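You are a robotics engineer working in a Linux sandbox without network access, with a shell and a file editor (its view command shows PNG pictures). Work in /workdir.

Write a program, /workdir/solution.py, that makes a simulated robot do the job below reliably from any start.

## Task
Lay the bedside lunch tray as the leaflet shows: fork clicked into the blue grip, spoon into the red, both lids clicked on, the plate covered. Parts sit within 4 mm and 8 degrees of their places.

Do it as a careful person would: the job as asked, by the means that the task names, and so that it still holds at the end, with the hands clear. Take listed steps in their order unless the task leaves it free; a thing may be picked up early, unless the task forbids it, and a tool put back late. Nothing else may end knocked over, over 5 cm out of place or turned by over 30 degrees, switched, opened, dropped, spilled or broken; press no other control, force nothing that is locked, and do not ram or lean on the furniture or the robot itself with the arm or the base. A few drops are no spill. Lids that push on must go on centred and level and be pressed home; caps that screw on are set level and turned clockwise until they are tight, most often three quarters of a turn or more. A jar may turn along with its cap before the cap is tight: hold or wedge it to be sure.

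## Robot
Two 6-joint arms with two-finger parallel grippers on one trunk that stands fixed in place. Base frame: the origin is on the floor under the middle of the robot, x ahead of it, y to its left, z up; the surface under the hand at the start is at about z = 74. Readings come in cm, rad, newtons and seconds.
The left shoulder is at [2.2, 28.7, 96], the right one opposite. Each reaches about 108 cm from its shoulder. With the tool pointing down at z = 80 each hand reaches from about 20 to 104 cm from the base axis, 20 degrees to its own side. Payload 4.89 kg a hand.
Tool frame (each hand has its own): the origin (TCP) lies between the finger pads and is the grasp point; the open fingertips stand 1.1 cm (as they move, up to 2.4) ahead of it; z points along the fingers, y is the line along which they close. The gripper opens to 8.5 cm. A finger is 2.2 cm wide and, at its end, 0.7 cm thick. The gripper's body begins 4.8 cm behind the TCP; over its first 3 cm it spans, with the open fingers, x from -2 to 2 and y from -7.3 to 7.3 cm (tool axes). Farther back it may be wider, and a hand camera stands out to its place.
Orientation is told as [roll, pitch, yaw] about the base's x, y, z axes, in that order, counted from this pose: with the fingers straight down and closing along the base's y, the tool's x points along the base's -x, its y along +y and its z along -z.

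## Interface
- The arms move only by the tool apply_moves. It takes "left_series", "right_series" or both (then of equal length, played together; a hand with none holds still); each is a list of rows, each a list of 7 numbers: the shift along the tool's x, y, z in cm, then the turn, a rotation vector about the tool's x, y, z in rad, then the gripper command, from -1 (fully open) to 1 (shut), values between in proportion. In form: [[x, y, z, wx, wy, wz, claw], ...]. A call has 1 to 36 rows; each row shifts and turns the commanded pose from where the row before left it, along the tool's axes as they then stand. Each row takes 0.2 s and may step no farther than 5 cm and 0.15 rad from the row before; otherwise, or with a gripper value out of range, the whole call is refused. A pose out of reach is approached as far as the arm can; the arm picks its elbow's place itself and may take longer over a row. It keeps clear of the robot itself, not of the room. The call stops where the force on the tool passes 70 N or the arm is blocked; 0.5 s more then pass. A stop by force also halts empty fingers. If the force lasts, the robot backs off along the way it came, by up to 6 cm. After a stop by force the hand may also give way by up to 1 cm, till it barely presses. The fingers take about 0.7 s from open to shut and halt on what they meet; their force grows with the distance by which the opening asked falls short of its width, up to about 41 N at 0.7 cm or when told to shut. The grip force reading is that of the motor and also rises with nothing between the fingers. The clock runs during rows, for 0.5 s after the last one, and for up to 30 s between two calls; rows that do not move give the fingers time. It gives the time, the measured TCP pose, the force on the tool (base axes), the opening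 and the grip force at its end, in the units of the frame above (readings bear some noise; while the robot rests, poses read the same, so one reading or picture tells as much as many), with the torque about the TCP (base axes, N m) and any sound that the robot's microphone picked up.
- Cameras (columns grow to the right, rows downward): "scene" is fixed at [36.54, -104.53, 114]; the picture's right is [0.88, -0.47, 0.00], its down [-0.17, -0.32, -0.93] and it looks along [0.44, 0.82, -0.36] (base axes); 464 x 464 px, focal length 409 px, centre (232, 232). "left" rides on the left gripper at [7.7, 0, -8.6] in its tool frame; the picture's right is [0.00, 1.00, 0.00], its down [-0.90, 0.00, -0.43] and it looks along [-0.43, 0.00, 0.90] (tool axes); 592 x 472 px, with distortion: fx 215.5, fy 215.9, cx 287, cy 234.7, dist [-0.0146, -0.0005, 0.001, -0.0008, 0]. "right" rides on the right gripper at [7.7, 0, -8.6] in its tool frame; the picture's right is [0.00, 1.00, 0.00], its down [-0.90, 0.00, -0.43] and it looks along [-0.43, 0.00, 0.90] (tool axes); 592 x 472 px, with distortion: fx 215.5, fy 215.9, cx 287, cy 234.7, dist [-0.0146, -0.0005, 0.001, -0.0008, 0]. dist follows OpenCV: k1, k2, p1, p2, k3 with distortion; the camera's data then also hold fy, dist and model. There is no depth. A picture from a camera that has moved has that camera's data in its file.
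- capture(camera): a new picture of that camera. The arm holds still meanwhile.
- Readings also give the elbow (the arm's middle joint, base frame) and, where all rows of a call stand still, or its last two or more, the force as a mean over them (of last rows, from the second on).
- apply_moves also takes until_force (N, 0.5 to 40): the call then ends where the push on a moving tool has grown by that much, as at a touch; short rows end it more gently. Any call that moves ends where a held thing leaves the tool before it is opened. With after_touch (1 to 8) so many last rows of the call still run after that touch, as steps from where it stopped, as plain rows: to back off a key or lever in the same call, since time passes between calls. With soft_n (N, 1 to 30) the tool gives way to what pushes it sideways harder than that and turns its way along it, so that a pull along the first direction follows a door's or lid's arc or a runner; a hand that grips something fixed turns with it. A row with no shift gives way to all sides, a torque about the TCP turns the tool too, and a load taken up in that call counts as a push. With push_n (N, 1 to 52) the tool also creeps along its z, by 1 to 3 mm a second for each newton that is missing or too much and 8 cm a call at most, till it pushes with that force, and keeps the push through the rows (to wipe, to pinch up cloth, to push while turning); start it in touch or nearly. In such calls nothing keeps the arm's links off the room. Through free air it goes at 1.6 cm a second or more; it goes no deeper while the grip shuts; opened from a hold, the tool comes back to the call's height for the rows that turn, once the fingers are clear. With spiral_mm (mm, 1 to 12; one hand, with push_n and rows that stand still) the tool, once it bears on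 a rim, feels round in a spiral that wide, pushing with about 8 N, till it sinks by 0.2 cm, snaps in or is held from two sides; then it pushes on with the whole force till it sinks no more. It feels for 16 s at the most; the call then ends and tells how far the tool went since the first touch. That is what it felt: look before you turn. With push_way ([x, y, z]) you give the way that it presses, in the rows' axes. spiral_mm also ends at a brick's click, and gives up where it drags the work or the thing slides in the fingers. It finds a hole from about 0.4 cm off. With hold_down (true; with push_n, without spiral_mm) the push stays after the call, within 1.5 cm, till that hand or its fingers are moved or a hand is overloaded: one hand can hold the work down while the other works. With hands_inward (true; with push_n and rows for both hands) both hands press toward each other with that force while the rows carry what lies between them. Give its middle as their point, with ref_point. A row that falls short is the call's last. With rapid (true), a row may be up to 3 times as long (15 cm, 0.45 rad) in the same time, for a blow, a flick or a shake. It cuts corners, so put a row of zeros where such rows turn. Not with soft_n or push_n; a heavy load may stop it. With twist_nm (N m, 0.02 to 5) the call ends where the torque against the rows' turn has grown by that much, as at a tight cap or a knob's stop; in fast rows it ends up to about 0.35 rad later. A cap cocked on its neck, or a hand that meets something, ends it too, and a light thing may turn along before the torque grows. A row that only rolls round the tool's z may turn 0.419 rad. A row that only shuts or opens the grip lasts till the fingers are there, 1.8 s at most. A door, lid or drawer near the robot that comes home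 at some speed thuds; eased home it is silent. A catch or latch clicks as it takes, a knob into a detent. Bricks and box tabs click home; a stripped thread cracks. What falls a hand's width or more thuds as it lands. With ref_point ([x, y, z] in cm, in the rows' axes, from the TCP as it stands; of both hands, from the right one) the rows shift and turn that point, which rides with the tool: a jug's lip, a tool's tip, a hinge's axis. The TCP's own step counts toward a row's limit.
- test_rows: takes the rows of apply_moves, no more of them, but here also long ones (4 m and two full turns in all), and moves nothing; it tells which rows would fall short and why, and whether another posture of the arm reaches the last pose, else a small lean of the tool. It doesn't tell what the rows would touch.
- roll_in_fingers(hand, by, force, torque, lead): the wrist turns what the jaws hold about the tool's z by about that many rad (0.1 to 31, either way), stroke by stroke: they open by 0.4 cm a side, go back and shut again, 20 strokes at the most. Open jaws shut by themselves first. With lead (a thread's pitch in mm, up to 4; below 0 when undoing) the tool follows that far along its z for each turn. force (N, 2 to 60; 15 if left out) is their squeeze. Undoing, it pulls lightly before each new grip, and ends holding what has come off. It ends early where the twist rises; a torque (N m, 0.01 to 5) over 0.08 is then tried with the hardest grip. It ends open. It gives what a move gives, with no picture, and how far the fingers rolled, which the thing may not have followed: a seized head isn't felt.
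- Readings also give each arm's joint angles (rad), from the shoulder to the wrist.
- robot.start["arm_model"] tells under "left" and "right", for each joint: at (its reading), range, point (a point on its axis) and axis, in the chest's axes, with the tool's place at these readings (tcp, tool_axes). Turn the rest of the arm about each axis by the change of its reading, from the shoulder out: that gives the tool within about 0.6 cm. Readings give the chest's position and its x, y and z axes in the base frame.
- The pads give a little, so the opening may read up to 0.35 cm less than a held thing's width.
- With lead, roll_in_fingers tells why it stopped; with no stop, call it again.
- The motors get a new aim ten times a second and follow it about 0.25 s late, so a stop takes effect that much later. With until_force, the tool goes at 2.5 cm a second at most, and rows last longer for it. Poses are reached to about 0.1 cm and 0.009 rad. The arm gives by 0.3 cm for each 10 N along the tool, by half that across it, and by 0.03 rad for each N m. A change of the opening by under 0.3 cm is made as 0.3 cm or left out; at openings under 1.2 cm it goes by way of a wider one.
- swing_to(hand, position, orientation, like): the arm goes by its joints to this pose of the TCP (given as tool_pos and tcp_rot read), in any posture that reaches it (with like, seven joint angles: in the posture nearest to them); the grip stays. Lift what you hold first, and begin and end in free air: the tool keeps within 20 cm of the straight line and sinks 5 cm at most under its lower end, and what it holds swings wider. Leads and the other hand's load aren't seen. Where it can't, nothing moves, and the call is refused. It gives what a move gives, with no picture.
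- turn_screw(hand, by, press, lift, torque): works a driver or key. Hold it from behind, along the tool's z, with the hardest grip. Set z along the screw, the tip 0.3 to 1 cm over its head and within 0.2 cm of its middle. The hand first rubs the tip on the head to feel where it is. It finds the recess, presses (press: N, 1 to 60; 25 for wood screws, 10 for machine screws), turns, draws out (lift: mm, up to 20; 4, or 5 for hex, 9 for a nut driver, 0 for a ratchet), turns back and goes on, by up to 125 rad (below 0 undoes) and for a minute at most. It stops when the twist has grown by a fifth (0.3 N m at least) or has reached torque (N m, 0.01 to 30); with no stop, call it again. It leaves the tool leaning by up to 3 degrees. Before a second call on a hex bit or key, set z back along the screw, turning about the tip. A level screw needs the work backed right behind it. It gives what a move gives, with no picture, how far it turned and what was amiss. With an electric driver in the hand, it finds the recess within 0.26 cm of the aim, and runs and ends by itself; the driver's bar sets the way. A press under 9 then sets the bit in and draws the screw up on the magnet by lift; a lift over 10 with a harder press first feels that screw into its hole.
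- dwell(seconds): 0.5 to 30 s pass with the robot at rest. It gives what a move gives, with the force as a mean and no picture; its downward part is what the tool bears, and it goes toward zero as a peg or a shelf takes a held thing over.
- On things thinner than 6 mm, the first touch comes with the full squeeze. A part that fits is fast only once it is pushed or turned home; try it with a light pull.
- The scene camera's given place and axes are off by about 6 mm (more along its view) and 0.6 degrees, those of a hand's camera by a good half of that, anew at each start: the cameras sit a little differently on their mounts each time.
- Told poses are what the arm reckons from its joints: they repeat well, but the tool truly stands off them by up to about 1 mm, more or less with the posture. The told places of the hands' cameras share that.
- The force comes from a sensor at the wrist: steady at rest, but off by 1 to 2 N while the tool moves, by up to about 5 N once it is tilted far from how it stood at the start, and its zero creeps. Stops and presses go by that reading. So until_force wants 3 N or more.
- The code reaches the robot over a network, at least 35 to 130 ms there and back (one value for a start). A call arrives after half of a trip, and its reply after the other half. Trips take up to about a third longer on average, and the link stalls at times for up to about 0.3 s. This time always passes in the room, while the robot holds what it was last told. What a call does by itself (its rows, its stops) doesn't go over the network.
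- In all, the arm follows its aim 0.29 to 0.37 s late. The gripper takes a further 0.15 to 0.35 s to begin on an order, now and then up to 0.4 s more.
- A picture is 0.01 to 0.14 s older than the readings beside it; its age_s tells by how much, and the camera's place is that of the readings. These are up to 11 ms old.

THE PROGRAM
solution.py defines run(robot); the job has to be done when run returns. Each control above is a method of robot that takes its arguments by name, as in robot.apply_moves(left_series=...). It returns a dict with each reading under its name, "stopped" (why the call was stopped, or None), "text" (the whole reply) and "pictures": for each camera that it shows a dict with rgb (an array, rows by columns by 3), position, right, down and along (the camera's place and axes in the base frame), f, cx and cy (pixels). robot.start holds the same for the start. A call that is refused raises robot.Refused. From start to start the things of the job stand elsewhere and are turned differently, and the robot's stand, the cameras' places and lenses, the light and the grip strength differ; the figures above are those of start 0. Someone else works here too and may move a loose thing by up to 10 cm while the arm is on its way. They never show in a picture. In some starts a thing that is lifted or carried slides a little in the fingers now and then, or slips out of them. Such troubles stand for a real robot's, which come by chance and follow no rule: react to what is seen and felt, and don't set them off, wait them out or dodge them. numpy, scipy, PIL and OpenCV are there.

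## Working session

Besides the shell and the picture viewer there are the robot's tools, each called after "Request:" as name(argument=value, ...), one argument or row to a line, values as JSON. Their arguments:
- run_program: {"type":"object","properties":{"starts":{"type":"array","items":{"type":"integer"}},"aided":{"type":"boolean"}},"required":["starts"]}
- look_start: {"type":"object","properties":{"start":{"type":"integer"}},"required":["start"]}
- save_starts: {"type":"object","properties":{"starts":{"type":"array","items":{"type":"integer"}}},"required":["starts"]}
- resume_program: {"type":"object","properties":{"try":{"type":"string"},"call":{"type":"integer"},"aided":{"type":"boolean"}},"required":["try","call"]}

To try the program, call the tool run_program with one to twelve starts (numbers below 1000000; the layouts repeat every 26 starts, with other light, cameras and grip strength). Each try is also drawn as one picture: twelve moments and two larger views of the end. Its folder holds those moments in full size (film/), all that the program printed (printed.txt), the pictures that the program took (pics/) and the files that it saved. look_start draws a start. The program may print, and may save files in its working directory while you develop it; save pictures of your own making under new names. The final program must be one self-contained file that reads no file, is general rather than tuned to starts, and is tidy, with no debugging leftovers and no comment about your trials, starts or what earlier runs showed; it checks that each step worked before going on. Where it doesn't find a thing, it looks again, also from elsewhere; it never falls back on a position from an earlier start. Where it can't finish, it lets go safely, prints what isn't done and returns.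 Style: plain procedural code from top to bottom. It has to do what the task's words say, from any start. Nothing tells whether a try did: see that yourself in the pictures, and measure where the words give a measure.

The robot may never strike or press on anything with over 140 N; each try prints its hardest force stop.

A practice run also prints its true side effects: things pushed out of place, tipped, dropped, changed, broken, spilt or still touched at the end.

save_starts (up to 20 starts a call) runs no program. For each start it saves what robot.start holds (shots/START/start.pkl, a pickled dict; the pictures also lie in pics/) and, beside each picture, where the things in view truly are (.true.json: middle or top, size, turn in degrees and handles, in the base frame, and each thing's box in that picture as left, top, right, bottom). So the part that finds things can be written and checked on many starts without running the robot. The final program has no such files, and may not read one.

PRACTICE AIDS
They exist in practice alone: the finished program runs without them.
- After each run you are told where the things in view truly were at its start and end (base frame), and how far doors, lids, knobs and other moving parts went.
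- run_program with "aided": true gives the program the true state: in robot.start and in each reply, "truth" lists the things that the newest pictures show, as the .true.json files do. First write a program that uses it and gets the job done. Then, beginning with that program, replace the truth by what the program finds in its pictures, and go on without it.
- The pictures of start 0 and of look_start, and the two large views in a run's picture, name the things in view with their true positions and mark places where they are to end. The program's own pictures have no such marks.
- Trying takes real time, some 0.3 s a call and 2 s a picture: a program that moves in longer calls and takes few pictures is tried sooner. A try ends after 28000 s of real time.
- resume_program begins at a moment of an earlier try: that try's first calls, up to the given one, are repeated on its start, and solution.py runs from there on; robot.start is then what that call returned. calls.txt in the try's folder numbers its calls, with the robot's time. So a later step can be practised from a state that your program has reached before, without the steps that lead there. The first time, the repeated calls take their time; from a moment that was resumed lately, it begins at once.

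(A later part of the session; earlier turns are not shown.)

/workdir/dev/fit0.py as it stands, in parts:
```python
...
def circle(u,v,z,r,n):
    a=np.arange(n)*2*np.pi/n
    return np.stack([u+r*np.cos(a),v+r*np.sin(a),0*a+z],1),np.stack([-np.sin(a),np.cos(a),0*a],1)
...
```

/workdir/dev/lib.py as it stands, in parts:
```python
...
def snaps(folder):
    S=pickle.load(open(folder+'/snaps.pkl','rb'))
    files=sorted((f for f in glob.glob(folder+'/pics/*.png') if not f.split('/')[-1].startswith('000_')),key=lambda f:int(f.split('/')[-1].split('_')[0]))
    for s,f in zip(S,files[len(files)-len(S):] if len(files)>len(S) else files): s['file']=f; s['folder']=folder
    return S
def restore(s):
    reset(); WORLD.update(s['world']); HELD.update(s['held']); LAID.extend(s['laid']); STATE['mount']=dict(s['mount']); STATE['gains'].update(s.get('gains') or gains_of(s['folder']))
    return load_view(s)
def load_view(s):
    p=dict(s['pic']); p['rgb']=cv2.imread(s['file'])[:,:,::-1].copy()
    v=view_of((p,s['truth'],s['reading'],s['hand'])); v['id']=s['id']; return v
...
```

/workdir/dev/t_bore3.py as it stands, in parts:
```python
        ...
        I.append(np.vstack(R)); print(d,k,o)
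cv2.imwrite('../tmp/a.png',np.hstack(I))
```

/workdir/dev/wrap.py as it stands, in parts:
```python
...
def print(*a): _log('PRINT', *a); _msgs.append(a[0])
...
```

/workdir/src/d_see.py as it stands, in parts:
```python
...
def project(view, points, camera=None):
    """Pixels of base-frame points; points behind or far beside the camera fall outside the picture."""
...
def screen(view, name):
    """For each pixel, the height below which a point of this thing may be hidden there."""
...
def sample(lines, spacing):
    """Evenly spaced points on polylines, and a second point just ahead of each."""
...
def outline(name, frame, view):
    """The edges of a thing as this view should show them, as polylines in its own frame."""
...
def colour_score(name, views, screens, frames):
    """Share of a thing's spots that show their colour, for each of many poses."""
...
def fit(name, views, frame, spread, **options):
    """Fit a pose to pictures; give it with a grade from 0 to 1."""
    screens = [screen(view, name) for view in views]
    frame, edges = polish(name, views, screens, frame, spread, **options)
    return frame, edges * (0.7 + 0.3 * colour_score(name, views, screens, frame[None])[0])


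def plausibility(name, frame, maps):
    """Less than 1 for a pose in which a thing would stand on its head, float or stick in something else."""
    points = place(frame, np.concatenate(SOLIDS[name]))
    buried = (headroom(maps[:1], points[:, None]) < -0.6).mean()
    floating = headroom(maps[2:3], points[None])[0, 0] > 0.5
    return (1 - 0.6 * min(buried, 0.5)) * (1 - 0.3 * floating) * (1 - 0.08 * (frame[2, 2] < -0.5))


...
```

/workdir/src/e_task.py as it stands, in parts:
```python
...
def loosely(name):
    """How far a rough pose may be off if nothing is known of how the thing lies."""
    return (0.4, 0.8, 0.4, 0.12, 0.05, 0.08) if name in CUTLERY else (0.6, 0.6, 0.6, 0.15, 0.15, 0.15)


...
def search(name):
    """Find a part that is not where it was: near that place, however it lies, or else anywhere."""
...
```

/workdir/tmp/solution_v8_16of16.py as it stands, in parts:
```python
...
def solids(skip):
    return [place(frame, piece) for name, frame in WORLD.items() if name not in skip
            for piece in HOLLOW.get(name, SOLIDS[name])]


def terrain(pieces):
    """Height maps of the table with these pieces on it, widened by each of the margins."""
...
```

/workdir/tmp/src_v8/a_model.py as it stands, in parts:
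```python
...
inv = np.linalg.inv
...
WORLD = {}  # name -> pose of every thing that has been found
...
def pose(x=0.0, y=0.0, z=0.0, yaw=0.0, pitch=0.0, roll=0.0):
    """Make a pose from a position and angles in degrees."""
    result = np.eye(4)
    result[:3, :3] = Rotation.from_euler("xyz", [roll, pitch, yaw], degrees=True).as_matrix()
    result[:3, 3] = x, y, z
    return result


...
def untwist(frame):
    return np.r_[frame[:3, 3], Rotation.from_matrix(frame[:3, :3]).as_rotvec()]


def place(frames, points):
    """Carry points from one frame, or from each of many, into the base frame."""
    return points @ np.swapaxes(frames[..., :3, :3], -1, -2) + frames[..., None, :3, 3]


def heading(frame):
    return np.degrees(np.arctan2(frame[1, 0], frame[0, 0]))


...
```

```bash
cd /workdir; L=runs/033_start1016/log.txt; awk '$1>100 && $1<165' $L | grep -v "= fit\|photo\|= find" | cut -c1-170 | head -40; echo ....; awk '$1>690 && $1<1022' $L | grep -v "= fit\|photo\|= find\|= misplaced\|-> None  $" | grep -v "^ *[0-9.]* *\.[0-9]* [lr] .*F \[ *-\?[01]\.[0-9]* *-\?[01]\.[0-9]* *-\?[012]\.[0-9]* *\] w [0-9.]* g 0\.[01] *$" | cut -c1-170 | head -70
```

```text
 100.2  = survey  -> None ERR tray [ 0.05  0.03 -0.05] tilt 0/0 yaw 91/91.0 65s
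 100.2  > lay (blue grip, 0)
 100.2    .37 l 20  [ 46.21  50.05 103.01] F [-0.1  0.   0. ] w 8.51 g 0.0   
 109.0    = misplaced (blue grip) -> 125.05  
 109.0    > make_way (blue grip)
 109.0      = plan (blue grip) -> (left, <1.18 0.00 6.19|180 -50 180>, 3.90, 0.00 ..)  
 109.0    > take (blue grip, f)
 109.0      = plan (blue grip) -> (left, <1.18 0.00 6.19|180 -50 180>, 3.90, 0.00 ..)  
 109.0      .38 l 11  [ 77.94  31.88 102.41] F [-0.3  0.1  0.2] w 8.51 g 0.0   
 114.5      .40 l 2  [ 77.95  31.88 102.4 ] F [-0.9  0.6  0.1] w 3.87 g 0.1   
 116.4      .41 l 10  [66.9  58.26 86.38] F [0.7 1.7 1.4] w 3.87 g 0.1   
 119.1      = recheck (blue grip) -> 0.15 ERR blue grip [ 0.   -0.07  0.  ] tilt 0/0 yaw -0/-19.0 
 119.1      .43 l 2  [66.46 58.1  85.26] F [0.5 1.6 0.6] w 3.87 g 0.0   
 120.5      .44 l 2  [66.45 58.12 85.18] F [0.7 1.7 0.9] w 3.87 g 0.1   
 121.6      = recheck (blue grip) -> 0.02 ERR blue grip [ 0.02 -0.09  0.  ] tilt 0/0 yaw -0/-19.0 
 121.6      .46 l 10 until=4 [64.19 58.15 80.19] F [0.6 1.9 0.3] w 3.87 g 0.0   
 124.8      .47 l 2  [64.29 58.1  80.17] F [0.3 1.9 1. ] w 3.87 g 0.1   
 125.9      .48 l 2  [64.37 58.04 80.18] F [0.6 1.2 0.9] w 2.8 g 34.1   
 127.3    = take  -> (left, <87.48 5.51 76.60|1 -90 0>)  
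 127.3    .49 l 4  [64.3  58.1  82.62] F [-0.2  2.  -1.1] w 2.8 g 33.7   
 128.8    = recheck_load (left) -> v50 ERR blue grip [ 0.06 -0.1  -0.05] tilt 0/0 yaw 0/-18.0 
 128.8    > put (left, <87.48 5.51 76.60|1 -90 0>, 1.50)
 128.8      .51 l 34  [80.8   5.43 82.29] F [-12.2   3.1  14.3] w 2.75 g 33.3   
 136.6    ! put RuntimeError('the left hand was stopped on its way')
 136.6  ! lay RuntimeError('the left hand was stopped on its way')
 136.6  PRINT 137 s: the left hand was stopped on its way
 136.6  > lay (blue grip, 1)
 136.6    > put_back (left)
 136.6      .52 l 34  [65.31 58.18 81.57] F [ 1.3 -0.9 11.8] w 2.75 g 33.6   
 144.2      .53 l 26 until=3 [65.25 58.22 81.57] F [0.1 1.4 1.8] w 2.75 g 33.6  the force on the tool changed by as much as w 
 145.1      .54 l 2  [65.25 58.23 81.57] F [0.5 2.  0.5] w 3.6 g 0.1   
 146.6      .55 l 5  [66.64 58.32 84.62] F [0.2 2.1 1.1] w 3.6 g 0.1   
 148.2      .56 l 2  [66.64 58.33 84.61] F [0.4 1.8 1.2] w 3.87 g 0.0   
 149.9      .57 l 3  [68.   58.31 87.72] F [0.4 2.2 0.5] w 3.87 g 0.0   
 151.2    > search (blue grip)
 151.2      .58 l 2  [67.99 58.31 87.71] F [-0.1  2.3  0.4] w 8.51 g 0.0   
 153.0      .59 l 13  [59.27 58.1  94.93] F [ 0.5 -0.4 -0.3] w 8.51 g 0.1   
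 156.4      .61 l 12  [62.76 62.67 94.97] F [ 0.4 -0.2 -1.5] w 8.51 g 0.0   
 159.6      .63 l 23  [62.82 53.54 94.98] F [0.1 0.5 1. ] w 8.51 g 0.0   
 164.9      .65 l 15  [75.51 58.07 91.73] F [0.3 1.1 0.5] w 8.51 g 0.0   
....
 690.4      .344 r 3  [71.67  4.69 78.34] F [ 2.6 -0.4  3.1] w 0.4 g 30.3   
 691.7      = recheck_load (right) -> v345 ERR fork [ 0.02 -0.13  0.58] tilt 90/82 yaw 90/2.0 
 691.7      = recheck (blue grip) -> 0.03 ERR blue grip [0.02 0.02 0.  ] tilt 90/90 yaw -90/-91.0 
 691.7      .346 r 2  [72.08  4.41 78.42] F [-2.1  0.   4.7] w 0.4 g 29.9   
 693.0      .347 r 2  [72.12  4.33 78.4 ] F [-1.3  1.7  4.8] w 0.4 g 29.8   
 694.1      .348 r 2  [72.16  4.29 78.39] F [-1.9  1.8  5.2] w 0.4 g 29.6   
 695.1      .349 r 18 until=4 [72.79  4.21 78.32] F [-3.1 -0.2  4.1] w 0.4 g 30.2  the force on the tool changed by as much as w 
 696.6      .350 r 4  [71.6   4.31 78.34] F [ 1.5 -0.6  2.7] w 0.4 g 30.0   
 698.1      = recheck_load (right) -> v351 ERR fork [ 0.04 -0.11  0.58] tilt 90/82 yaw 90/1.0 
 698.1      = recheck (blue grip) -> 0.03 ERR blue grip [0.02 0.04 0.  ] tilt 90/90 yaw -90/-91.0 
 698.1      .352 r 2  [72.18  4.63 78.51] F [ 1.  -0.4 -0.5] w 0.4 g 30.1   
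 699.4      .353 r 2  [72.19  4.56 78.56] F [-0.3 -0.5 -0.7] w 0.4 g 30.2   
 700.5      .354 r 17 until=4 [72.82  4.58 78.52] F [-1.2  0.  -0.3] w 0.4 g 29.8  the force on the tool changed by as much as w 
 701.9      .355 r 4  [71.6   4.62 78.64] F [ 0.5  0.1 -0.5] w 0.4 g 29.8   
 703.4      = recheck_load (right) -> v356 ERR fork [ 0.03 -0.09  0.58] tilt 90/82 yaw 90/-1.0 
 703.4      = recheck (blue grip) -> 0.03 ERR blue grip [0.02 0.05 0.  ] tilt 90/90 yaw -90/-91.0 
 703.4      .357 r 2  [72.16  4.37 78.39] F [1.  1.6 3.2] w 0.4 g 30.1   
 704.8      .358 r 2  [72.17  4.36 78.37] F [-1.   1.2  6.5] w 0.4 g 30.5   
 705.8      .359 r 2  [72.18  4.39 78.37] F [-1.9 -2.3 10.9] w 0.4 g 30.4   
 706.9      .360 r 17 until=4 [72.83  4.45 78.31] F [-2.3 -0.3  1.9] w 0.4 g 30.4  the force on the tool changed by as much as w 
 708.4      .361 r 4  [71.62  4.41 78.29] F [1.5 0.  3. ] w 0.4 g 29.8   
 709.8      = recheck_load (right) -> v362 ERR fork [-0.02 -0.1   0.63] tilt 91/83 yaw 90/-1.0 
 709.8      = recheck (blue grip) -> 0.04 ERR blue grip [0.05 0.04 0.  ] tilt 90/90 yaw -90/-91.0 
 709.8      .363 r 2  [72.12  4.59 78.37] F [-0.8  0.1  5.8] w 0.4 g 30.0   
 711.2      .364 r 2  [72.22  4.61 78.35] F [-3.4 -0.9  9.8] w 0.4 g 30.6   
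 712.2      .365 r 2  [72.21  4.63 78.35] F [-2.9 -0.7 13.1] w 0.4 g 29.8   
 713.3      .366 r 18 until=4 [72.81  4.65 78.29] F [-3.4 -0.4  3.4] w 0.4 g 30.2  the force on the tool changed by as much as w 
 714.9      .367 r 4  [71.68  4.59 78.28] F [0.9 0.  2.6] w 0.4 g 29.7   
 716.3      = recheck_load (right) -> v368 ERR fork [ 0.03 -0.12  0.62] tilt 90/82 yaw 90/3.0 
 716.3      = recheck (blue grip) -> 0.05 ERR blue grip [0.05 0.03 0.  ] tilt 90/90 yaw -90/-91.0 
 716.3      .369 r 2  [72.15  4.39 78.48] F [-0.4  0.1 -1.3] w 0.4 g 29.9   
 717.7      .370 r 2  [72.19  4.51 78.62] F [-0.7 -0.1 -1. ] w 0.4 g 29.9   
 718.7      .371 r 2  [72.23  4.46 78.57] F [ 0.   0.3 -0.7] w 0.4 g 29.7   
 719.8      .372 r 17 until=4 [72.85  4.42 78.51] F [-1.2  0.4 -0.3] w 0.4 g 30.0  the force on the tool changed by as much as w 
 721.3      .373 r 4  [71.57  4.39 78.63] F [ 0.4  0.  -0.2] w 0.4 g 30.5   
 722.7      = recheck_load (right) -> v374 ERR fork [ 0.02 -0.11  0.57] tilt 90/82 yaw 90/-1.0 
 722.7      = recheck (blue grip) -> 0.03 ERR blue grip [0.03 0.02 0.  ] tilt 90/90 yaw -90/-91.0 
 722.7      .375 r 2  [72.22  4.53 78.81] F [ 0.   0.  -0.2] w 0.4 g 29.9   
 724.3      .376 r 17 until=4 [72.82  4.54 78.77] F [-1.6 -0.2 -0.3] w 0.4 g 30.2  the force on the tool changed by as much as w 
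 725.8      .377 r 4  [71.61  4.52 78.89] F [-0.1  0.1  0.7] w 0.4 g 30.1   
 727.2      = recheck_load (right) -> v378 ERR fork [-0.05 -0.09  0.63] tilt 90/82 yaw 90/2.0 
 727.2      = recheck (blue grip) -> 0.03 ERR blue grip [0.   0.01 0.  ] tilt 90/90 yaw -90/-91.0 
 727.2      .379 r 2  [72.11  4.53 78.33] F [-1.6 -0.5  6.5] w 0.4 g 29.4   
 728.6      .380 r 2  [72.21  4.55 78.33] F [-3.1  0.3 14.7] w 0.4 g 30.3   
 729.7    ! thread RuntimeError('the right hand was stopped')
 729.7  ! lay RuntimeError('the right hand was stopped')
 729.7  PRINT 730 s: the right hand was stopped
 729.7  > lay (fork, 1)
 729.7    > put_back (right)
 729.7      .381 r 36  [ 64.23 -31.93  79.2 ] F [-0.3  0.  -0.6] w 0.4 g 29.8   
 737.7      .382 r 7  [ 63.29 -37.9   78.79] F [-1.1  1.8  5.3] w 0.4 g 30.4   
 739.7      .383 r 16 until=3 [ 63.29 -38.02  78.63] F [ 1.1 -0.8  2.4] w 0.4 g 29.8  the force on the tool changed by as much as w 
 746.8    > search (fork)
 746.8      .388 l 14  [ 46.07  49.95 101.66] F [0.3 0.  0.1] w 0.0 g 27.1   
 792.1      .399 l 7  [ 67.99  41.97 106.99] F [-0.2 -0.2  0.2] w 0.0 g 27.3   
 794.2      .401 l 7  [ 87.97  37.96 107.03] F [0.4 0.3 0.1] w 0.0 g 26.9   
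 796.4      .403 l 9  [ 86.03  10.03 107.08] F [ 0.  -0.4 -0.3] w 0.0 g 27.7   
 799.0      .405 l 6  [ 67.99   8.01 107.08] F [ 0.4 -0.2  0.4] w 0.0 g 26.7   
 801.0      .407 l 13  [ 46.18  50.09 103.12] F [ 0.3 -0.9  0.9] w 0.0 g 27.1   
 853.7    = search  -> None ERR fork [39.42 41.03 -1.22] tilt 94/85 yaw -6/90.0 140s
 873.9    = right_way_round (blue grip) -> <89.30 4.38 76.60|-90 10 90>  
 873.9    > inspect ()
 894.6    = inspect  -> None ERR tray [ 0.08 -0.06 -0.05] tilt 0/0 yaw 89/89.0 
 900.2    > make_way (fork)
 900.2      > set_aside (fork)
 900.2      = set_aside  -> False  
 900.2      > set_aside (bowl, (fork))
 900.2        = plan (bowl) -> (right, <-1.17 -3.86 5.62|170 20 180>, 2.40, 0.00 ..)  
 900.2        > take (bowl, f)
 900.2          = plan (bowl) -> (right, <-1.17 -3.86 5.62|170 20 180>, 2.40, 0.00 ..)  
```

```bash
cd /workdir; L=runs/033_start1016/log.txt; awk '$1>604 && $1<668' $L | grep -v "photo\|= find" | cut -c1-150 | head -60; echo ...;  awk '$1>745 && $1<856' $L | grep "= find" | cut -c1-150;  awk '$1>1020 && $1<1100' $L | grep "= find" | cut -c1-150
```

```text
 604.9    = fit (red grip) -> (<79.14 9.31 76.60|-0 90 0>, 0.79)  
 604.9  = recheck (red grip) -> 0.06 ERR red grip [ 0.04 -0.03  0.  ] tilt 90/90 yaw 114/-90.0 
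 604.9  PRINT   (red grip laid end for end on purpose)
 604.9  > lay (fork, 0)
 604.9    .285 l 28  [ 45.93  49.86 103.03] F [ 0.  -0.9 -0.2] w 3.87 g 0.0   
 611.6    > make_way (fork)
 611.6      = plan (fork) -> (right, <-0.00 -0.00 1.95|-90 0 180>, 3.00, 0.00 ..)  
 611.6    > take (fork, f)
 611.6      = plan (fork) -> (right, <-0.00 -0.00 1.95|-90 0 180>, 3.00, 0.00 ..)  
 611.6      .286 r 12  [ 72.97 -16.62 102.97] F [ 0.2 -0.5  0.3] w 3.87 g 0.1   
 615.1        = fit (tray) -> (<76.24 2.79 74.00|89 0 0>, 0.70)  
 615.1        = fit (pot) -> (<76.92 -37.69 74.00|-0 0 0>, 0.74)  
 615.1        = fit (spout lid) -> (<65.45 -23.42 74.00|64 0 0>, 0.47)  
 615.1        = fit (holder) -> (<76.36 -24.97 74.00|93 0 0>, 0.57)  
 615.1        = fit (spoon) -> (<68.30 -37.77 75.40|-180 0 0>, 0.63)  
 615.1        = fit (blue grip) -> (<88.96 4.37 76.60|-91 10 90>, 0.78)  
 615.1      .288 r 2  [ 72.97 -16.63 102.97] F [0.2 0.  0.3] w 3.01 g 0.0   
 616.9      .289 r 15  [ 63.16 -37.83  84.9 ] F [ 1.  -0.4  0.5] w 3.01 g 0.1   
 620.6        = fit (fork) -> (<63.32 -37.87 75.40|180 0 0>, 0.64)  
 620.6      = recheck (fork) -> 0.13 ERR fork [ 0.02  0.03 -0.15] tilt 90/90 yaw 180/0.0 
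 620.6      .291 r 2  [ 63.33 -37.87  83.35] F [ 0.  -0.6  0. ] w 3.01 g 0.1   
 622.0      .292 r 2  [ 63.34 -37.89  83.35] F [-0.1 -0.3  0.7] w 3.01 g 0.0   
 623.0        = fit (fork) -> (<63.32 -37.85 75.40|180 0 0>, 0.66)  
 623.0      = recheck (fork) -> 0.02 ERR fork [ 0.02  0.05 -0.15] tilt 90/90 yaw 180/0.0 
 623.0        = fit (pot) -> (<76.91 -37.68 74.00|-0 0 0>, 0.52)  
 623.0        = fit (spoon) -> (<68.30 -37.88 75.40|179 0 0>, 0.66)  
 623.0      .294 r 11 until=4 [ 63.33 -37.87  77.31] F [0.1 0.1 0.8] w 3.01 g 0.1   
 626.5      .295 r 2  [ 63.33 -37.88  77.31] F [0.1 0.2 0.8] w 0.99 g 33.3   
 628.1    = take  -> (right, <77.48 4.51 76.48|90 -0 0>)  
 628.1    .296 r 4  [ 63.32 -37.87  79.75] F [ 0.3 -0.2 -0.4] w 0.99 g 33.5   
 629.6      = fit (fork) -> (<63.34 -37.93 77.84|180 0 -0>, 0.55)  
 629.6      = fit (fork) -> (<63.34 -37.94 77.84|180 0 -0>, 0.55)  
 629.6      = fit (fork) -> (<63.34 -37.43 77.84|180 0 -0>, 0.49)  
 629.6    = recheck_load (right) -> v297 ERR fork [ 0.04 -0.03 -0.11] tilt 90/90 yaw 180/0.0 
 629.6    > thread (right, fork)
 629.6      .298 r 36  [68.26  1.14 79.82] F [-0.1 -0.6  0.2] w 0.4 g 30.3   
 637.7      .299 r 6  [71.01  4.59 79.36] F [ 0.6 -0.2  0.1] w 0.4 g 29.9   
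 639.6      > hold_tray (left, ([[75.57  3.47 75.14]
 639.6        .300 l 2  [ 45.93  49.9  103.01] F [-0.3  0.   0.3] w 0.0 g 26.9   
 641.5        .301 l 13  [72.42 20.5  85.28] F [-0.2  0.1 -0.6] w 0.0 g 27.4   
 644.8        .302 l 5  [73.02 19.59 77.92] F [-0.1  0.2 -0.9] w 0.0 g 27.5   
 646.5        .303 l 7 until=4 [73.08 19.46 77.33] F [ 0.5 -0.7 -0.2] w 0.0 g 24.2  the force on the tool changed by as much as w 
 648.2        .304 l 5 push_=30 hold_=True [73.07 19.46 77.31] F [-8.5 -0.7 30.8] w 0.0 g 24.3   
 649.8        = fit (fork) -> (<70.95 4.59 77.51|92 0 -0>, 0.24)  
 649.8        = fit (fork) -> (<70.96 4.60 77.51|92 0 -0>, 0.25)  
 649.8        = fit (fork) -> (<69.89 4.55 77.51|92 0 -0>, 0.19)  
 649.8      = recheck_load (right) -> v305 ERR fork [-0.09 -0.04  0.76] tilt 90/90 yaw 89/85.0 
 649.8        = fit (blue grip) -> (<89.09 4.38 76.60|-91 10 90>, 0.71)  
 649.8      = recheck (blue grip) -> 0.04 ERR blue grip [-0.01  0.03  0.  ] tilt 90/90 yaw -91/-91.0 
 649.8      .306 r 2  [71.79  4.61 78.66] F [-6.2 -1.8  6.1] w 0.4 g 30.0   
 651.3      .307 r 2  [71.85  4.57 78.42] F [-6.9 -0.4  8.6] w 0.4 g 30.8   
 652.4      .308 r 2  [72.26  4.56 78.44] F [-0.7 -1.   7.3] w 0.4 g 29.9   
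 653.4      .309 r 16 until=4 [72.79  4.57 78.34] F [-1.7  0.5  4.6] w 0.4 g 29.9  the force on the tool changed by as much as w 
 654.8      .310 r 4  [71.46  4.5  78.29] F [1.4 0.  3.6] w 0.4 g 30.4   
 656.5        = fit (fork) -> (<71.45 4.52 76.38|91 -0 -1>, 0.27)  
 656.5        = fit (fork) -> (<71.45 4.53 76.38|92 -0 -1>, 0.28)  
 656.5        = fit (fork) -> (<71.12 4.54 76.37|91 -0 -1>, 0.23)  
 656.5      = recheck_load (right) -> v311 ERR fork [ 0.03 -0.11  0.62] tilt 91/83 yaw 89/-1.0 
 656.5        = fit (blue grip) -> (<89.32 4.40 76.60|-90 10 90>, 0.68)  
 656.5      = recheck (blue grip) -> 0.24 ERR blue grip [0.02 0.03 0.  ] tilt 90/90 yaw -90/-91.0 
...
 769.2      = find (fork) -> (<61.80 -38.19 74.84|-179 -10 17>, 0.29)  
 769.2      = find (fork) -> (<62.96 -37.89 76.53|180 -1 3>, 0.39)  
 769.2      = find (fork) -> (<61.41 -36.42 73.67|175 -2 -2>, 0.37)  15s
 816.7      = find (fork) -> (<61.49 -8.48 74.18|-3 7 4>, 0.36)  29s
 816.7      = find (fork) -> (<89.53 -7.15 75.62|-2 8 -5>, 0.49)  31s
 816.7      = find (fork) -> (<61.77 14.39 74.14|-177 -4 -5>, 0.38)  28s
 816.7      = find (fork) -> (<102.57 1.86 74.80|-4 9 -2>, 0.55)  30s
 853.7      = find (fork) -> (<102.39 2.43 74.97|-6 23 -5>, 0.46)  
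1029.2      = find (fork) -> (<101.28 0.11 76.22|-168 -6 -3>, 0.27)  
1029.2      = find (fork) -> (<102.26 3.97 74.90|-2 33 -2>, 0.55)  
1029.2      = find (fork) -> (<102.31 14.14 75.17|-5 3 -6>, 0.38)  6s
1050.6      = find (fork) -> (<102.17 3.27 74.92|-2 39 -3>, 0.57)  
1096.7      = find (fork) -> (<102.60 1.23 75.86|6 3 10>, 0.50)  
1096.7      = find (fork) -> (<102.11 2.07 74.95|-6 40 -5>, 0.55)  
1096.7      = find (fork) -> (<102.68 -6.44 75.20|-176 9 -4>, 0.52)  6s
```

```bash
cd /workdir/dev; python - <<'EOF'
exec(open('lib.py').read())
S=snaps('../runs/033_start1016'); I=[]
for s in S:
    t=s['reading']['t']
    if 622<t<660 or 746<t<775 or 825<t<840:
        im=cv2.resize(cv2.imread(s['file'])[:400],(400,270),interpolation=cv2.INTER_AREA); cv2.putText(im,'%.0f %s'%(t,s['tag'][:14]),(3,14),0,.5,(0,255,255),1); I.append(im)
I=I[:12]; I+=[I[0]*0]*(-len(I)%4); cv2.imwrite('../tmp/a.png',np.vstack([np.hstack(I[k:k+4]) for k in range(0,len(I),4)]))
EOF
```

```text
(no output)
```

View /workdir/tmp/a.png

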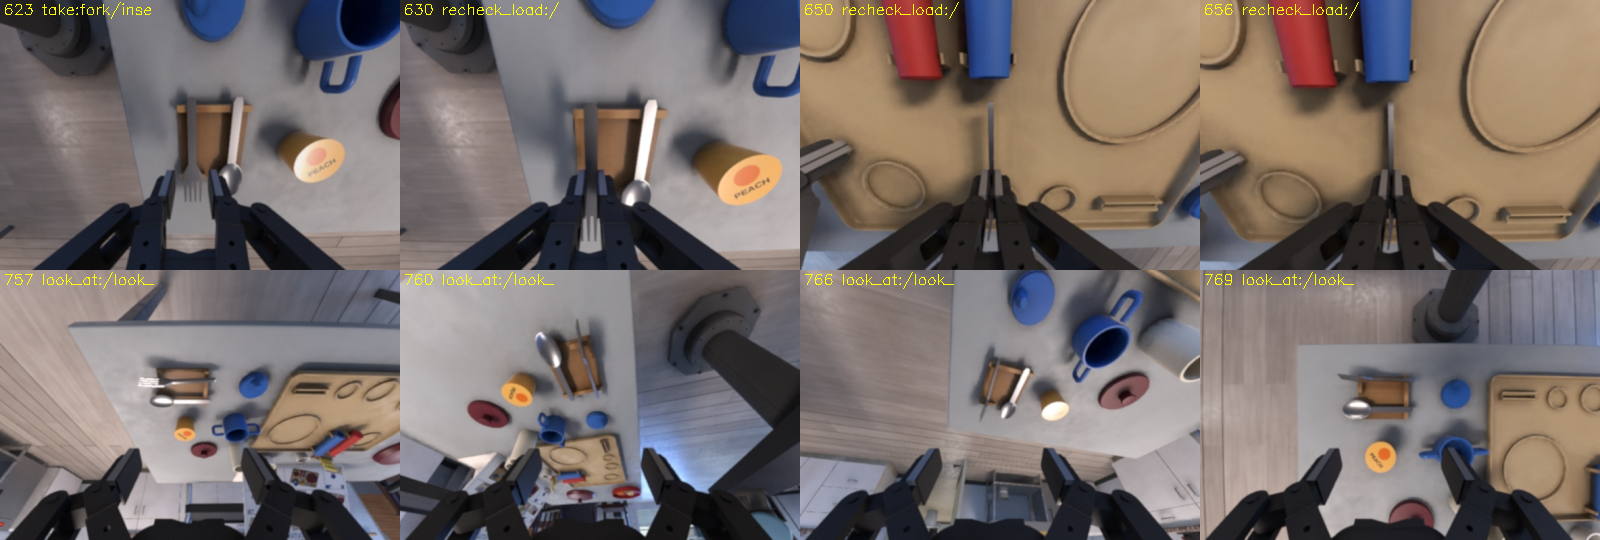

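```bash
cd /workdir/dev; python - <<'EOF'
exec(open('lib.py').read())
S=snaps('../runs/033_start1016'); L=[s for s in S if 1030<s['reading']['t']<1052]
restore(L[-1]); V=[load_view(s) for s in L]; f=pose(102.17,3.27,74.92,-2,39,-3)
f,g=fit('fork',V,f,loosely('fork')); maps=terrain(solids(['fork']))
print(g,plausibility('fork',f,maps),np.round(untwist(inv(WORLD['leaflet'])@f),2),np.round(WORLD['leaflet'][:3,3],1),heading(WORLD['leaflet']), colour_score('fork',V,[screen(v,'fork') for v in V],f[None]))
I=[]
for s,v in zip(L,V):
    im=cv2.imread(s['file']); P=project(v,place(f,sample(outline('fork',f,v),.3)[0])); c=P.mean(0).astype(int)
    z=cv2.resize(cv2.getRectSubPix(im,(240,150),tuple(c.astype(float))),None,fx=3,fy=3,interpolation=cv2.INTER_CUBIC)
    for p in P: cv2.circle(z,tuple(np.round((p-c+(120,75))*3-1).astype(int)),1,(0,255,0),-1)
    for p in project(v,place(WORLD['leaflet'],np.linspace((-21,0,0),(21,0,0),80))): cv2.circle(z,tuple(np.round((p-c+(120,75))*3-1).astype(int)),1,(0,0,255),-1)
    I.append(z)
cv2.imwrite('../tmp/a.png',np.vstack([np.hstack(I[:2]),np.hstack(I[2:4])]))
EOF
grep -n "leaflet\|FALLS" ../src/a_model.py ../src/d_see.py | cut -c1-190; sed -n '/^FALLS/,/^TOPPLING/p' ../src/a_model.py
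```

```text
0.49201629311973466 0.8676470588235294 [ 1.82 -0.6   0.9  -0.58  0.52  1.48] [102.8   5.   74. ] -90.12944386063837 [0.922]
../src/a_model.py:1:"""Lay the bedside lunch tray in the order of its leaflet.
../src/a_model.py:121:    "leaflet": [place(LEAN, block((-21, 21), (0, 0.5), (z, z + 2))) for z in range(0, 30, 2)],
../src/a_model.py:177:# The leaflet's steps in order: part -> (what it goes on, its pose there, how deep it sinks in).
../src/a_model.py:199:FALLS = {**dict.fromkeys(TOPPLING, (90,)), "cup": (40, 90), "pot": (40, 90), "spout lid": (115, 205)}
../src/d_see.py:23:    "leaflet": [place(LEAN, line) for line in (
../src/d_see.py:63:    "leaflet": {"pale": place(LEAN, block((-20, 20), (0, 0), (1, 28))[::211]),
../src/d_see.py:166:    if name in ("tray", "leaflet", "rest", "fork", "spoon"):
../src/d_see.py:350:TURNS = {"tray": range(0, 360, 4), "leaflet": range(-110, -69, 4), "fork": range(0, 360, 6), "spoon": range(0, 360, 6),
FALLS = {**dict.fromkeys(TOPPLING, (90,)), "cup": (40, 90), "pot": (40, 90), "spout lid": (115, 205)}
# Lids that click on: the height of the face that is pressed, and how far the click lowers them.
LIDS = {"bowl lid": (1.1, 0.2), "spout lid": (1.3, 0.2)}


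def middle(name, frame=np.eye(4)):
    """The middle of a thing's main piece."""
    return place(frame, (SOLIDS[name][0].min(0) + SOLIDS[name][0].max(0))[None] / 2)[0]


def grounded(name, frame):
    """Shift a pose so that the thing lies on the plane z = 0, with its middle over the origin."""
    return pose(*-middle(name, frame)[:2], -place(frame, np.concatenate(SOLIDS[name]))[:, 2].min()) @ frame


def tip_ahead(width):
    """How far the fingertips stand ahead of the TCP at this opening."""
    return np.sqrt(5.7 ** 2 - (width / 2 - 0.6) ** 2) - 3.3


def hand_pieces(width):
    """The gripper in its tool frame: two fingers, two linkages, body, cable block, camera."""
    half, tip = width / 2, tip_ahead(width)
    finger = np.r_[block((-1.1, 1.1), (half, half + 0.7), (tip, tip - 4.15)),
                   block((-0.7, 0.7), (half + 0.7, half + 1.15), (tip - 1.2, tip - 4.15))]
    linkage = block((-1.4, 1.4), (half + 0.2, half + 3.0), (tip - 4.15, -8.5), ((-2, 2), (1.0, 7.2)))
    body = np.r_[block((-2, 2), (-2.4, 2.4), (-4.8, -8.5)), turned((3.9, -8.8), (3.9, -13))[::3]]
    return [finger, finger * [1, -1, 1], linkage, linkage * [1, -1, 1], body,
            block((-5.6, -3), (-2.2, 2.2), (-7.5, -12.6)),
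            block((6.3, 8.4), (-2.2, 2.2), (-7.8, -11.6), ((4.0, 10.2), (-2.2, 2.2)))]
Traceback (most recent call last):
  File "<stdin>", line 13, in <module>
ValueError: need at least one array to concatenate
```

View /workdir/tmp/a.png

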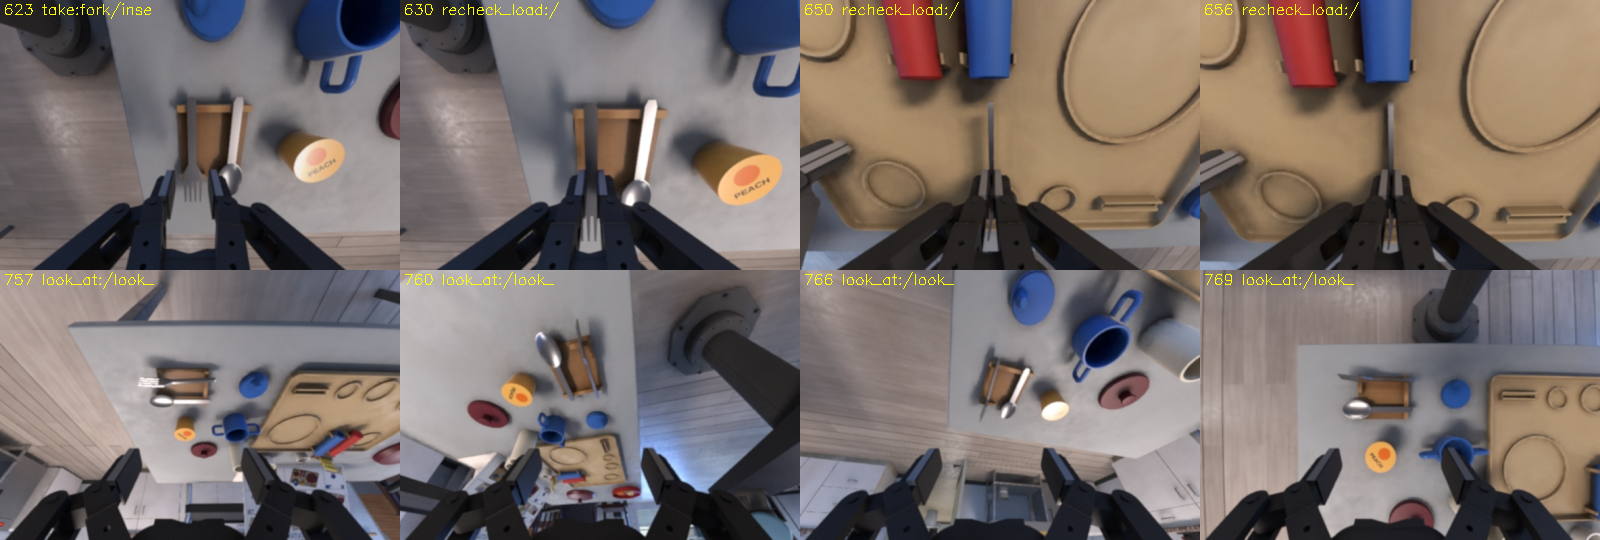

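```bash
cd /workdir/dev; python - <<'EOF'
import glob,re
for f in sorted(glob.glob('../runs/0[23]*/log.txt')):
    L=open(f).read().split('\n'); cur=None
    for l in L:
        m=re.search(r'> search \((fork|spoon)\)',l)
        if m: cur=[m.group(1)]; continue
        if cur is not None:
            m=re.search(r'= find \(\w+\) -> \(<.*>, ([0-9.]+)\)',l)
            if m: cur.append(m.group(1))
            if '= search' in l or '! search' in l:
                e=re.search(r'\[(.*?)\]',l); e=max(abs(float(x)) for x in e.group(1).split()) if e else -1
                if len(cur)>4 or e>.6 or e<0: print(f[8:20],*cur,'err',e)
                else: print(cur[-1],end=' ')
                cur=None
EOF
sed -n '/^def likeness/,/^def centred/p' ../src/d_see.py
```

```text
021_start0/l fork 0.57 0.15 0.48 err 11.94
021_start0/l fork 0.50 0.60 0.47 err 11.85
021_start0/l fork 0.50 0.61 0.49 err 12.02
021_start0/l fork 0.63 0.56 0.52 err 21.04
021_start0/l fork 0.61 0.63 0.54 err 21.23
021_start0/l fork 0.61 0.62 0.55 err 20.84
021_start0/l fork 0.64 0.65 0.55 err 22.57
021_start0/l spoon 0.56 0.45 0.49 err 10.6
021_start10/ fork 0.61 0.52 0.64 err 13.36
021_start10/ fork 0.70 0.71 0.63 err 14.38
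021_start10/ fork 0.70 0.71 0.57 err 16.0
021_start10/ fork 0.70 0.69 0.56 err 16.67
021_start10/ fork 0.67 0.69 0.64 err 16.8
021_start10/ fork 0.67 0.66 0.61 err 16.86
021_start10/ fork 0.66 0.69 0.63 err 15.57
021_start2/l fork 0.43 0.37 0.51 err 4.31
021_start2/l fork 0.42 0.57 0.46 err 3.74
021_start2/l fork 0.47 0.51 0.44 err 3.65
021_start2/l fork 0.45 0.51 0.45 err 2.07
021_start2/l fork 0.43 0.53 0.44 err 1.97
021_start2/l fork 0.46 0.52 0.47 err 2.08
021_start2/l fork 0.44 0.54 0.44 err 2.07
0.73 021_start2/l fork 0.42 0.55 0.46 err 3.22
021_start2/l fork 0.44 0.54 0.52 err 5.87
021_start2/l fork 0.44 0.56 0.47 err 3.23
021_start2/l fork 0.45 0.59 0.52 err 4.93
021_start2/l fork 0.45 0.56 0.53 err 5.67
021_start2/l fork 0.45 0.56 0.51 err 9.46
021_start2/l fork 0.49 0.62 0.53 err 11.5
0.64 0.64 0.63 0.64 0.63 0.64 0.64 0.73 0.73 0.72 0.73 0.74 0.73 0.73 0.77 0.75 0.75 0.74 0.69 0.79 0.80 0.80 0.80 0.80 0.81 0.79 0.79 0.79 0.79 0.79 0.79 024_start127 fork 0.59 0.16 0.59 0.63 err 0.12
0.63 0.64 0.62 0.61 0.63 0.63 024_start127 spoon 0.62 0.25 0.62 0.57 err 0.38
024_start127 spoon 0.62 0.63 0.61 0.58 err 0.36
024_start127 spoon 0.61 0.63 0.61 0.59 err 0.36
0.58 024_start127 spoon 0.63 0.62 0.63 0.56 err 0.38
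024_start127 spoon 0.64 0.65 0.63 0.59 err 0.38
0.60 0.71 0.69 024_start129 fork 0.62 0.33 0.62 0.61 err 0.21
0.75 0.75 0.75 0.75 0.76 0.75 0.74 0.69 0.81 0.73 0.73 0.74 025_start138 fork 0.62 0.21 0.63 0.59 err 0.27
0.78 0.76 0.73 0.72 033_start101 fork 0.29 0.39 0.37 0.36 0.49 0.38 0.55 0.46 err 41.03
033_start101 fork 0.27 0.55 0.38 0.57 err 41.88
033_start101 fork 0.50 0.55 0.52 0.58 err 38.89
033_start101 fork 0.38 0.57 0.34 0.57 err 42.29
033_start101 fork 0.49 0.61 0.51 0.58 err 41.94
033_start101 fork 0.53 0.60 0.48 0.60 err 40.58
033_start101 fork 0.35 0.60 0.40 0.58 err 43.36
0.77 0.77 0.76 0.76 0.82 0.83 0.79 0.79 0.84 0.84 def likeness(name, views, screens, frames, slack, rough=False):
    """Score many like poses by the colours and by the grain along the edges, to within slack cm."""
    colour = colour_score(name, views, screens, frames)
    keep = colour > max(0.33, 0.6 * colour.max())
    likely = frames[colour.argmax()]
    against = sample(BEYOND, 1.5) if name in CUTLERY and rough else np.zeros((2, 0, 3))
    total, seen = 0.0, 0.0
    for view, hidden in zip(views, screens):
        lines = LINES[name] if rough else outline(name, likely, view)
        model = sample(lines + (RIDGES if name == "tray" else []), spacing_for(name, 32))
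        weights = np.r_[np.ones(model.shape[1]), np.full(against.shape[1], -1.6)]
        points = place(frames[keep, None], np.concatenate([model, against], 1))
        pixels = project(view, points)
        dx, dy = np.moveaxis(pixels[:, 1] - pixels[:, 0], -1, 0)
        blur = np.clip(round(220 * slack / (camera_of(view)[2, 3] - likely[2, 3] + 3)) / 2, 0.5, 5)
        if view.get("blurred", (0,))[0] != blur:
            view["blurred"] = blur, cv2.GaussianBlur(view["grain"], (0, 0), blur)
        edge = lookup(view["blurred"][1], pixels[:, 0])
        edge = ((dy * dy - dx * dx) * edge[..., 0] - 2 * dx * dy * edge[..., 1]) / (dx * dx + dy * dy + 1e-12)
        free = lookup(hidden, pixels[:, 0]) < points[:, 0, :, 2]
        total += (np.where(weights > 0, edge, np.maximum(edge, 0)) * free) @ weights
        seen += free[:, weights > 0].sum(1)
    colour[keep] *= total / (seen + 12)
    return colour * keep


def scan(name, views, screens, frames, radius, step, count):
    """Shift each of the poses over a grid; give so many separate fits, best first."""
    line = np.arange(-int(radius / step), int(radius / step) + 1) * step
    shifts = twist(np.stack(np.meshgrid(line, line, 0, 0, 0, 0), -1).reshape(-1, 6))
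    scores = np.array([likeness(name, views, screens, shifts @ frame, step, frame[2, 2] > 0.9) for frame in frames])
    for frame, score in zip(frames, scores):
        for other in WORLD.keys() - {name, "tray", "rest", "stand"}:
            score[norm((shifts[:, :3, 3] + frame[:3, 3] - WORLD[other][:3, 3]) * [1, 1, 4], axis=1) < 1.5] = 0
    axes = np.array(frames)[:, :3, 1 if name in CUTLERY else 2]
    fits = []
    while len(fits) < count and scores.max() > 0:
        which, where = np.unravel_index(scores.argmax(), scores.shape)
        fits.append(shifts[where] @ frames[which])
        scores[np.ix_(axes @ axes[which] > 0.85, norm(shifts[:, :2, 3] - shifts[where, :2, 3], axis=1) < 1.5)] = 0
    return fits


def centred(name, frame):
```

```bash
cd /workdir; show(){ awk -v a=$2 -v b=$3 '$1>a && $1<b' runs/$1/log.txt | grep "recheck\|> put \|until=3\|misplaced\|! " | cut -c1-135 | head -$4; }; grep -h "> lay (card" runs/033_*/log.txt runs/032_*/log.txt | tr '\n' ' '; echo; show 033_start1019 1640 1700 16; echo ...; show 033_start1016 2300 2441 14; echo ...; show 033_start1016 2500 2560 16
```

```text
2075.9  > lay (card, 0) 2249.8  > lay (card, 1) 2440.1  > lay (card, 2) 2559.5  > lay (card, 3) 1651.5  > lay (card, 0) 1699.0  > lay (card, 1) 1400.9  > lay (card, 0)  574.5  > lay (card, 0)  566.7  > lay (card, 0)  738.3  > lay (card, 0)  566.5  > lay (card, 0) 
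1643.3      .798 l 9 until=3 [88.92 -3.53 78.24] F [-0.9 -1.9  0.4] w 3.87 g 20.4  the force on the tool changed by as much as w 
1651.5    = recheck (cup) -> 0.07 ERR cup [-0.02 -0.03  0.01] tilt 0/0 yaw 0/-80.0 
1651.5    = misplaced (cup) -> 0.14  
1656.4    = misplaced (card) -> 27.81  
1664.5      = recheck (card) -> 0.07 ERR card [-0.06 -0.06  0.  ] tilt 0/0 yaw -93/-93.0 
1668.2      = recheck (card) -> 0.03 ERR card [-0.08 -0.06  0.  ] tilt 0/0 yaw -93/-93.0 
1674.8      photo 817 left recheck_load:
1674.8    = recheck_load (left) -> v817 ERR card [-0.13 -0.02 -0.03] tilt 3/0 yaw -93/-93.0 
1674.8    > put (left, <89.43 4.48 74.70|-90 0 0>, 1.20)
1677.4        photo 819 left recheck_load:
1677.4      = recheck_load (left) -> v819 ERR card [-0.12 -0.05 -0.05] tilt 0/3 yaw -90/-90.0 
1678.7      .821 l 13 until=3 [89.26  4.39 79.03] F [-1.3 -1.8 -0.8] w 6.0 g 16.6  the force on the tool changed by as much as w 
1682.7        photo 823 left recheck_load:
1682.7      = recheck_load (left) -> v823 ERR card [-0.11 -0.01 -0.01] tilt 1/2 yaw -90/-90.0 
1683.9      .825 l 12 until=3 [89.3   4.41 79.66] F [-1.1 -1.6 -1. ] w 6.0 g 16.6  the force on the tool changed by as much as w 
1687.0        photo 827 left recheck_load:
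...
2318.6      = misplaced (blue grip) -> 0.15  
2318.6      = misplaced (pot) -> 0.12  
2318.6      = misplaced (cup) -> 0.15  
2318.6      = misplaced (plate) -> 0.31  
2324.8    = misplaced (card) -> 11.25  
2333.6      = recheck (card) -> 0.10 ERR card [ 0.05 -0.06  0.05] tilt 67/66 yaw 89/-91.0 
2337.1      = recheck (card) -> 0.01 ERR card [ 0.05 -0.06  0.05] tilt 67/66 yaw 89/-91.0 
2345.7      photo 1170 left recheck_load:
2345.7    = recheck_load (left) -> v1170 ERR card [ 0.08 -0.03  0.03] tilt 66/66 yaw 90/-91.0 
2345.7    > put (left, <66.13 -11.63 74.70|89 0 0>, 1.20)
2349.0        photo 1172 left recheck_load:
2349.0      = recheck_load (left) -> v1172 ERR card [-0.05 -0.06 -0.03] tilt 1/0 yaw 89/-90.0 
2351.3      .1175 l 12 until=3 [ 65.18 -11.55  80.58] F [-1.   1.1  0.5] w 6.0 g 19.6  the force on the tool changed by as much as w 
2354.3        photo 1177 left recheck_load:
...
2517.2      = misplaced (blue grip) -> 0.14  
2517.2      = misplaced (pot) -> 0.13  
2517.2      = misplaced (cup) -> 0.16  
2517.2      = misplaced (plate) -> 0.32  
2523.5    = misplaced (card) -> 11.21  
2537.1      = recheck (card) -> 0.05 ERR card [0.02 0.03 0.06] tilt 67/66 yaw 89/-91.0 
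2538.4      = recheck (card) -> 0.05 ERR card [0.07 0.03 0.06] tilt 67/66 yaw 89/-91.0 
2546.1      photo 1305 left recheck_load:
2546.1    = recheck_load (left) -> v1305 ERR card [ 0.1  -0.03  0.01] tilt 66/66 yaw 89/-91.0 
2546.1    > put (left, <66.11 -11.62 74.70|89 0 0>, 1.20)
2549.4        photo 1307 left recheck_load:
2549.4      = recheck_load (left) -> v1307 ERR card [0.54 0.02 0.1 ] tilt 11/0 yaw 89/-91.0 
2550.9      .1309 l 12 until=3 [ 64.77 -11.62  79.85] F [-0.7  1.   0. ] w 6.0 g 19.4  the force on the tool changed by as much as w 
2559.5    = recheck (card) -> 0.47 ERR card [1.78 0.1  1.3 ] tilt 0/66 yaw 89/-91.0 
2559.5    = misplaced (card) -> 1.03  
2559.5  ! lay RuntimeError('the card is not quite in its place')
```

```bash
cd /workdir; show(){ awk -v a=$2 -v b=$3 '$1>a && $1<b' runs/$1/log.txt | grep "= recheck\|> put \|until=3\|misplaced (card\|! \|= search" | cut -c1-125 | head -$4; }; show 033_start1019 1686 1790 16; echo ...; show 033_start1016 2350 2441 12; echo; for d in runs/027_* runs/030_* runs/032_* runs/033_start1023; do awk '/> lay \(card/{f=1} /> lay \(plate/{f=0} f&&/until=3/{printf "%s ", $7 $8}' $d/log.txt | sed 's/\[//g' | wc -w | tr '\n' ' '; done
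```

```text
1687.0      = recheck_load (left) -> v827 ERR card [-0.1  -0.05  0.01] tilt 1/3 yaw -90/-90.0 
1690.5      .831 l 13 until=3 [89.34  4.37 78.98] F [-1.1 -1.2 -0.5] w 6.0 g 16.8  the force on the tool changed by as much a
1699.0    = recheck (card) -> 0.58 ERR card [ 0.19 -0.06  0.  ] tilt 0/8 yaw -90/-90.0 
1699.0    = misplaced (card) -> 1.26  
1699.0  ! lay RuntimeError('the card is not quite in its place')
1725.7    = search  -> None ERR card [-0.05 -0.07 -0.01] tilt 8/8 yaw -90/-90.0 
1758.3    = misplaced (card) -> 1.27  
1766.4      = recheck (card) -> 0.04 ERR card [-0.08 -0.07 -0.01] tilt 8/8 yaw -90/-90.0 
1768.0      = recheck (card) -> 0.01 ERR card [-0.09 -0.08 -0.01] tilt 8/8 yaw -90/-90.0 
1776.8    = recheck_load (left) -> v877 ERR card [-0.07  0.01 -0.02] tilt 7/8 yaw -90/-90.0 
1776.8    > put (left, <89.46 4.46 74.70|-90 0 0>, 1.20)
1778.4      = recheck_load (left) -> v879 ERR card [-0.02 -0.03 -0.02] tilt 0/0 yaw -90/-90.0 
1781.9      .883 l 12 until=3 [89.33  4.45 78.78] F [-1.1 -1.   0.1] w 6.0 g 17.1  the force on the tool changed by as much a
...
2351.3      .1175 l 12 until=3 [ 65.18 -11.55  80.58] F [-1.   1.1  0.5] w 6.0 g 19.6  the force on the tool changed by as mu
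2354.3      = recheck_load (left) -> v1177 ERR card [ 0.05 -0.12 -0.05] tilt 7/1 yaw 89/-90.0 
2355.8      .1179 l 12 until=3 [ 64.85 -11.54  80.67] F [-0.9  0.7  0.7] w 6.0 g 19.4  the force on the tool changed by as mu
2358.5      = recheck_load (left) -> v1181 ERR card [ 0.03 -0.09  0.01] tilt 0/6 yaw 90/-91.0 
2361.8      .1185 l 13 until=3 [ 64.9  -11.42  80.63] F [-1.   1.   0.6] w 6.0 g 18.8  the force on the tool changed by as mu
2364.8      = recheck_load (left) -> v1187 ERR card [ 0.03 -0.11  0.01] tilt 0/6 yaw 89/-91.0 
2368.1      .1191 l 12 until=3 [ 65.   -11.62  80.67] F [-0.6  0.7  0.9] w 6.0 g 19.3  the force on the tool changed by as mu
2370.9      = recheck_load (left) -> v1193 ERR card [ 0.13 -0.09  0.01] tilt 1/5 yaw 90/-91.0 
2372.1      .1195 l 12 until=3 [ 64.84 -11.57  80.64] F [-0.8  0.7  1. ] w 6.0 g 19.3  the force on the tool changed by as mu
2374.9      = recheck_load (left) -> v1197 ERR card [ 0.09 -0.05  0.  ] tilt 1/6 yaw 89/-91.0 
2376.1      .1199 l 12 until=3 [ 65.12 -11.45  80.69] F [-0.2  0.6  1.3] w 6.0 g 19.7  the force on the tool changed by as mu
2379.0      = recheck_load (left) -> v1201 ERR card [ 0.1  -0.05 -0.02] tilt 0/5 yaw 89/-91.0 

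1 1 2 1 1 1 4 1 1 1 1 1 1 1 1 1 1 2 
```

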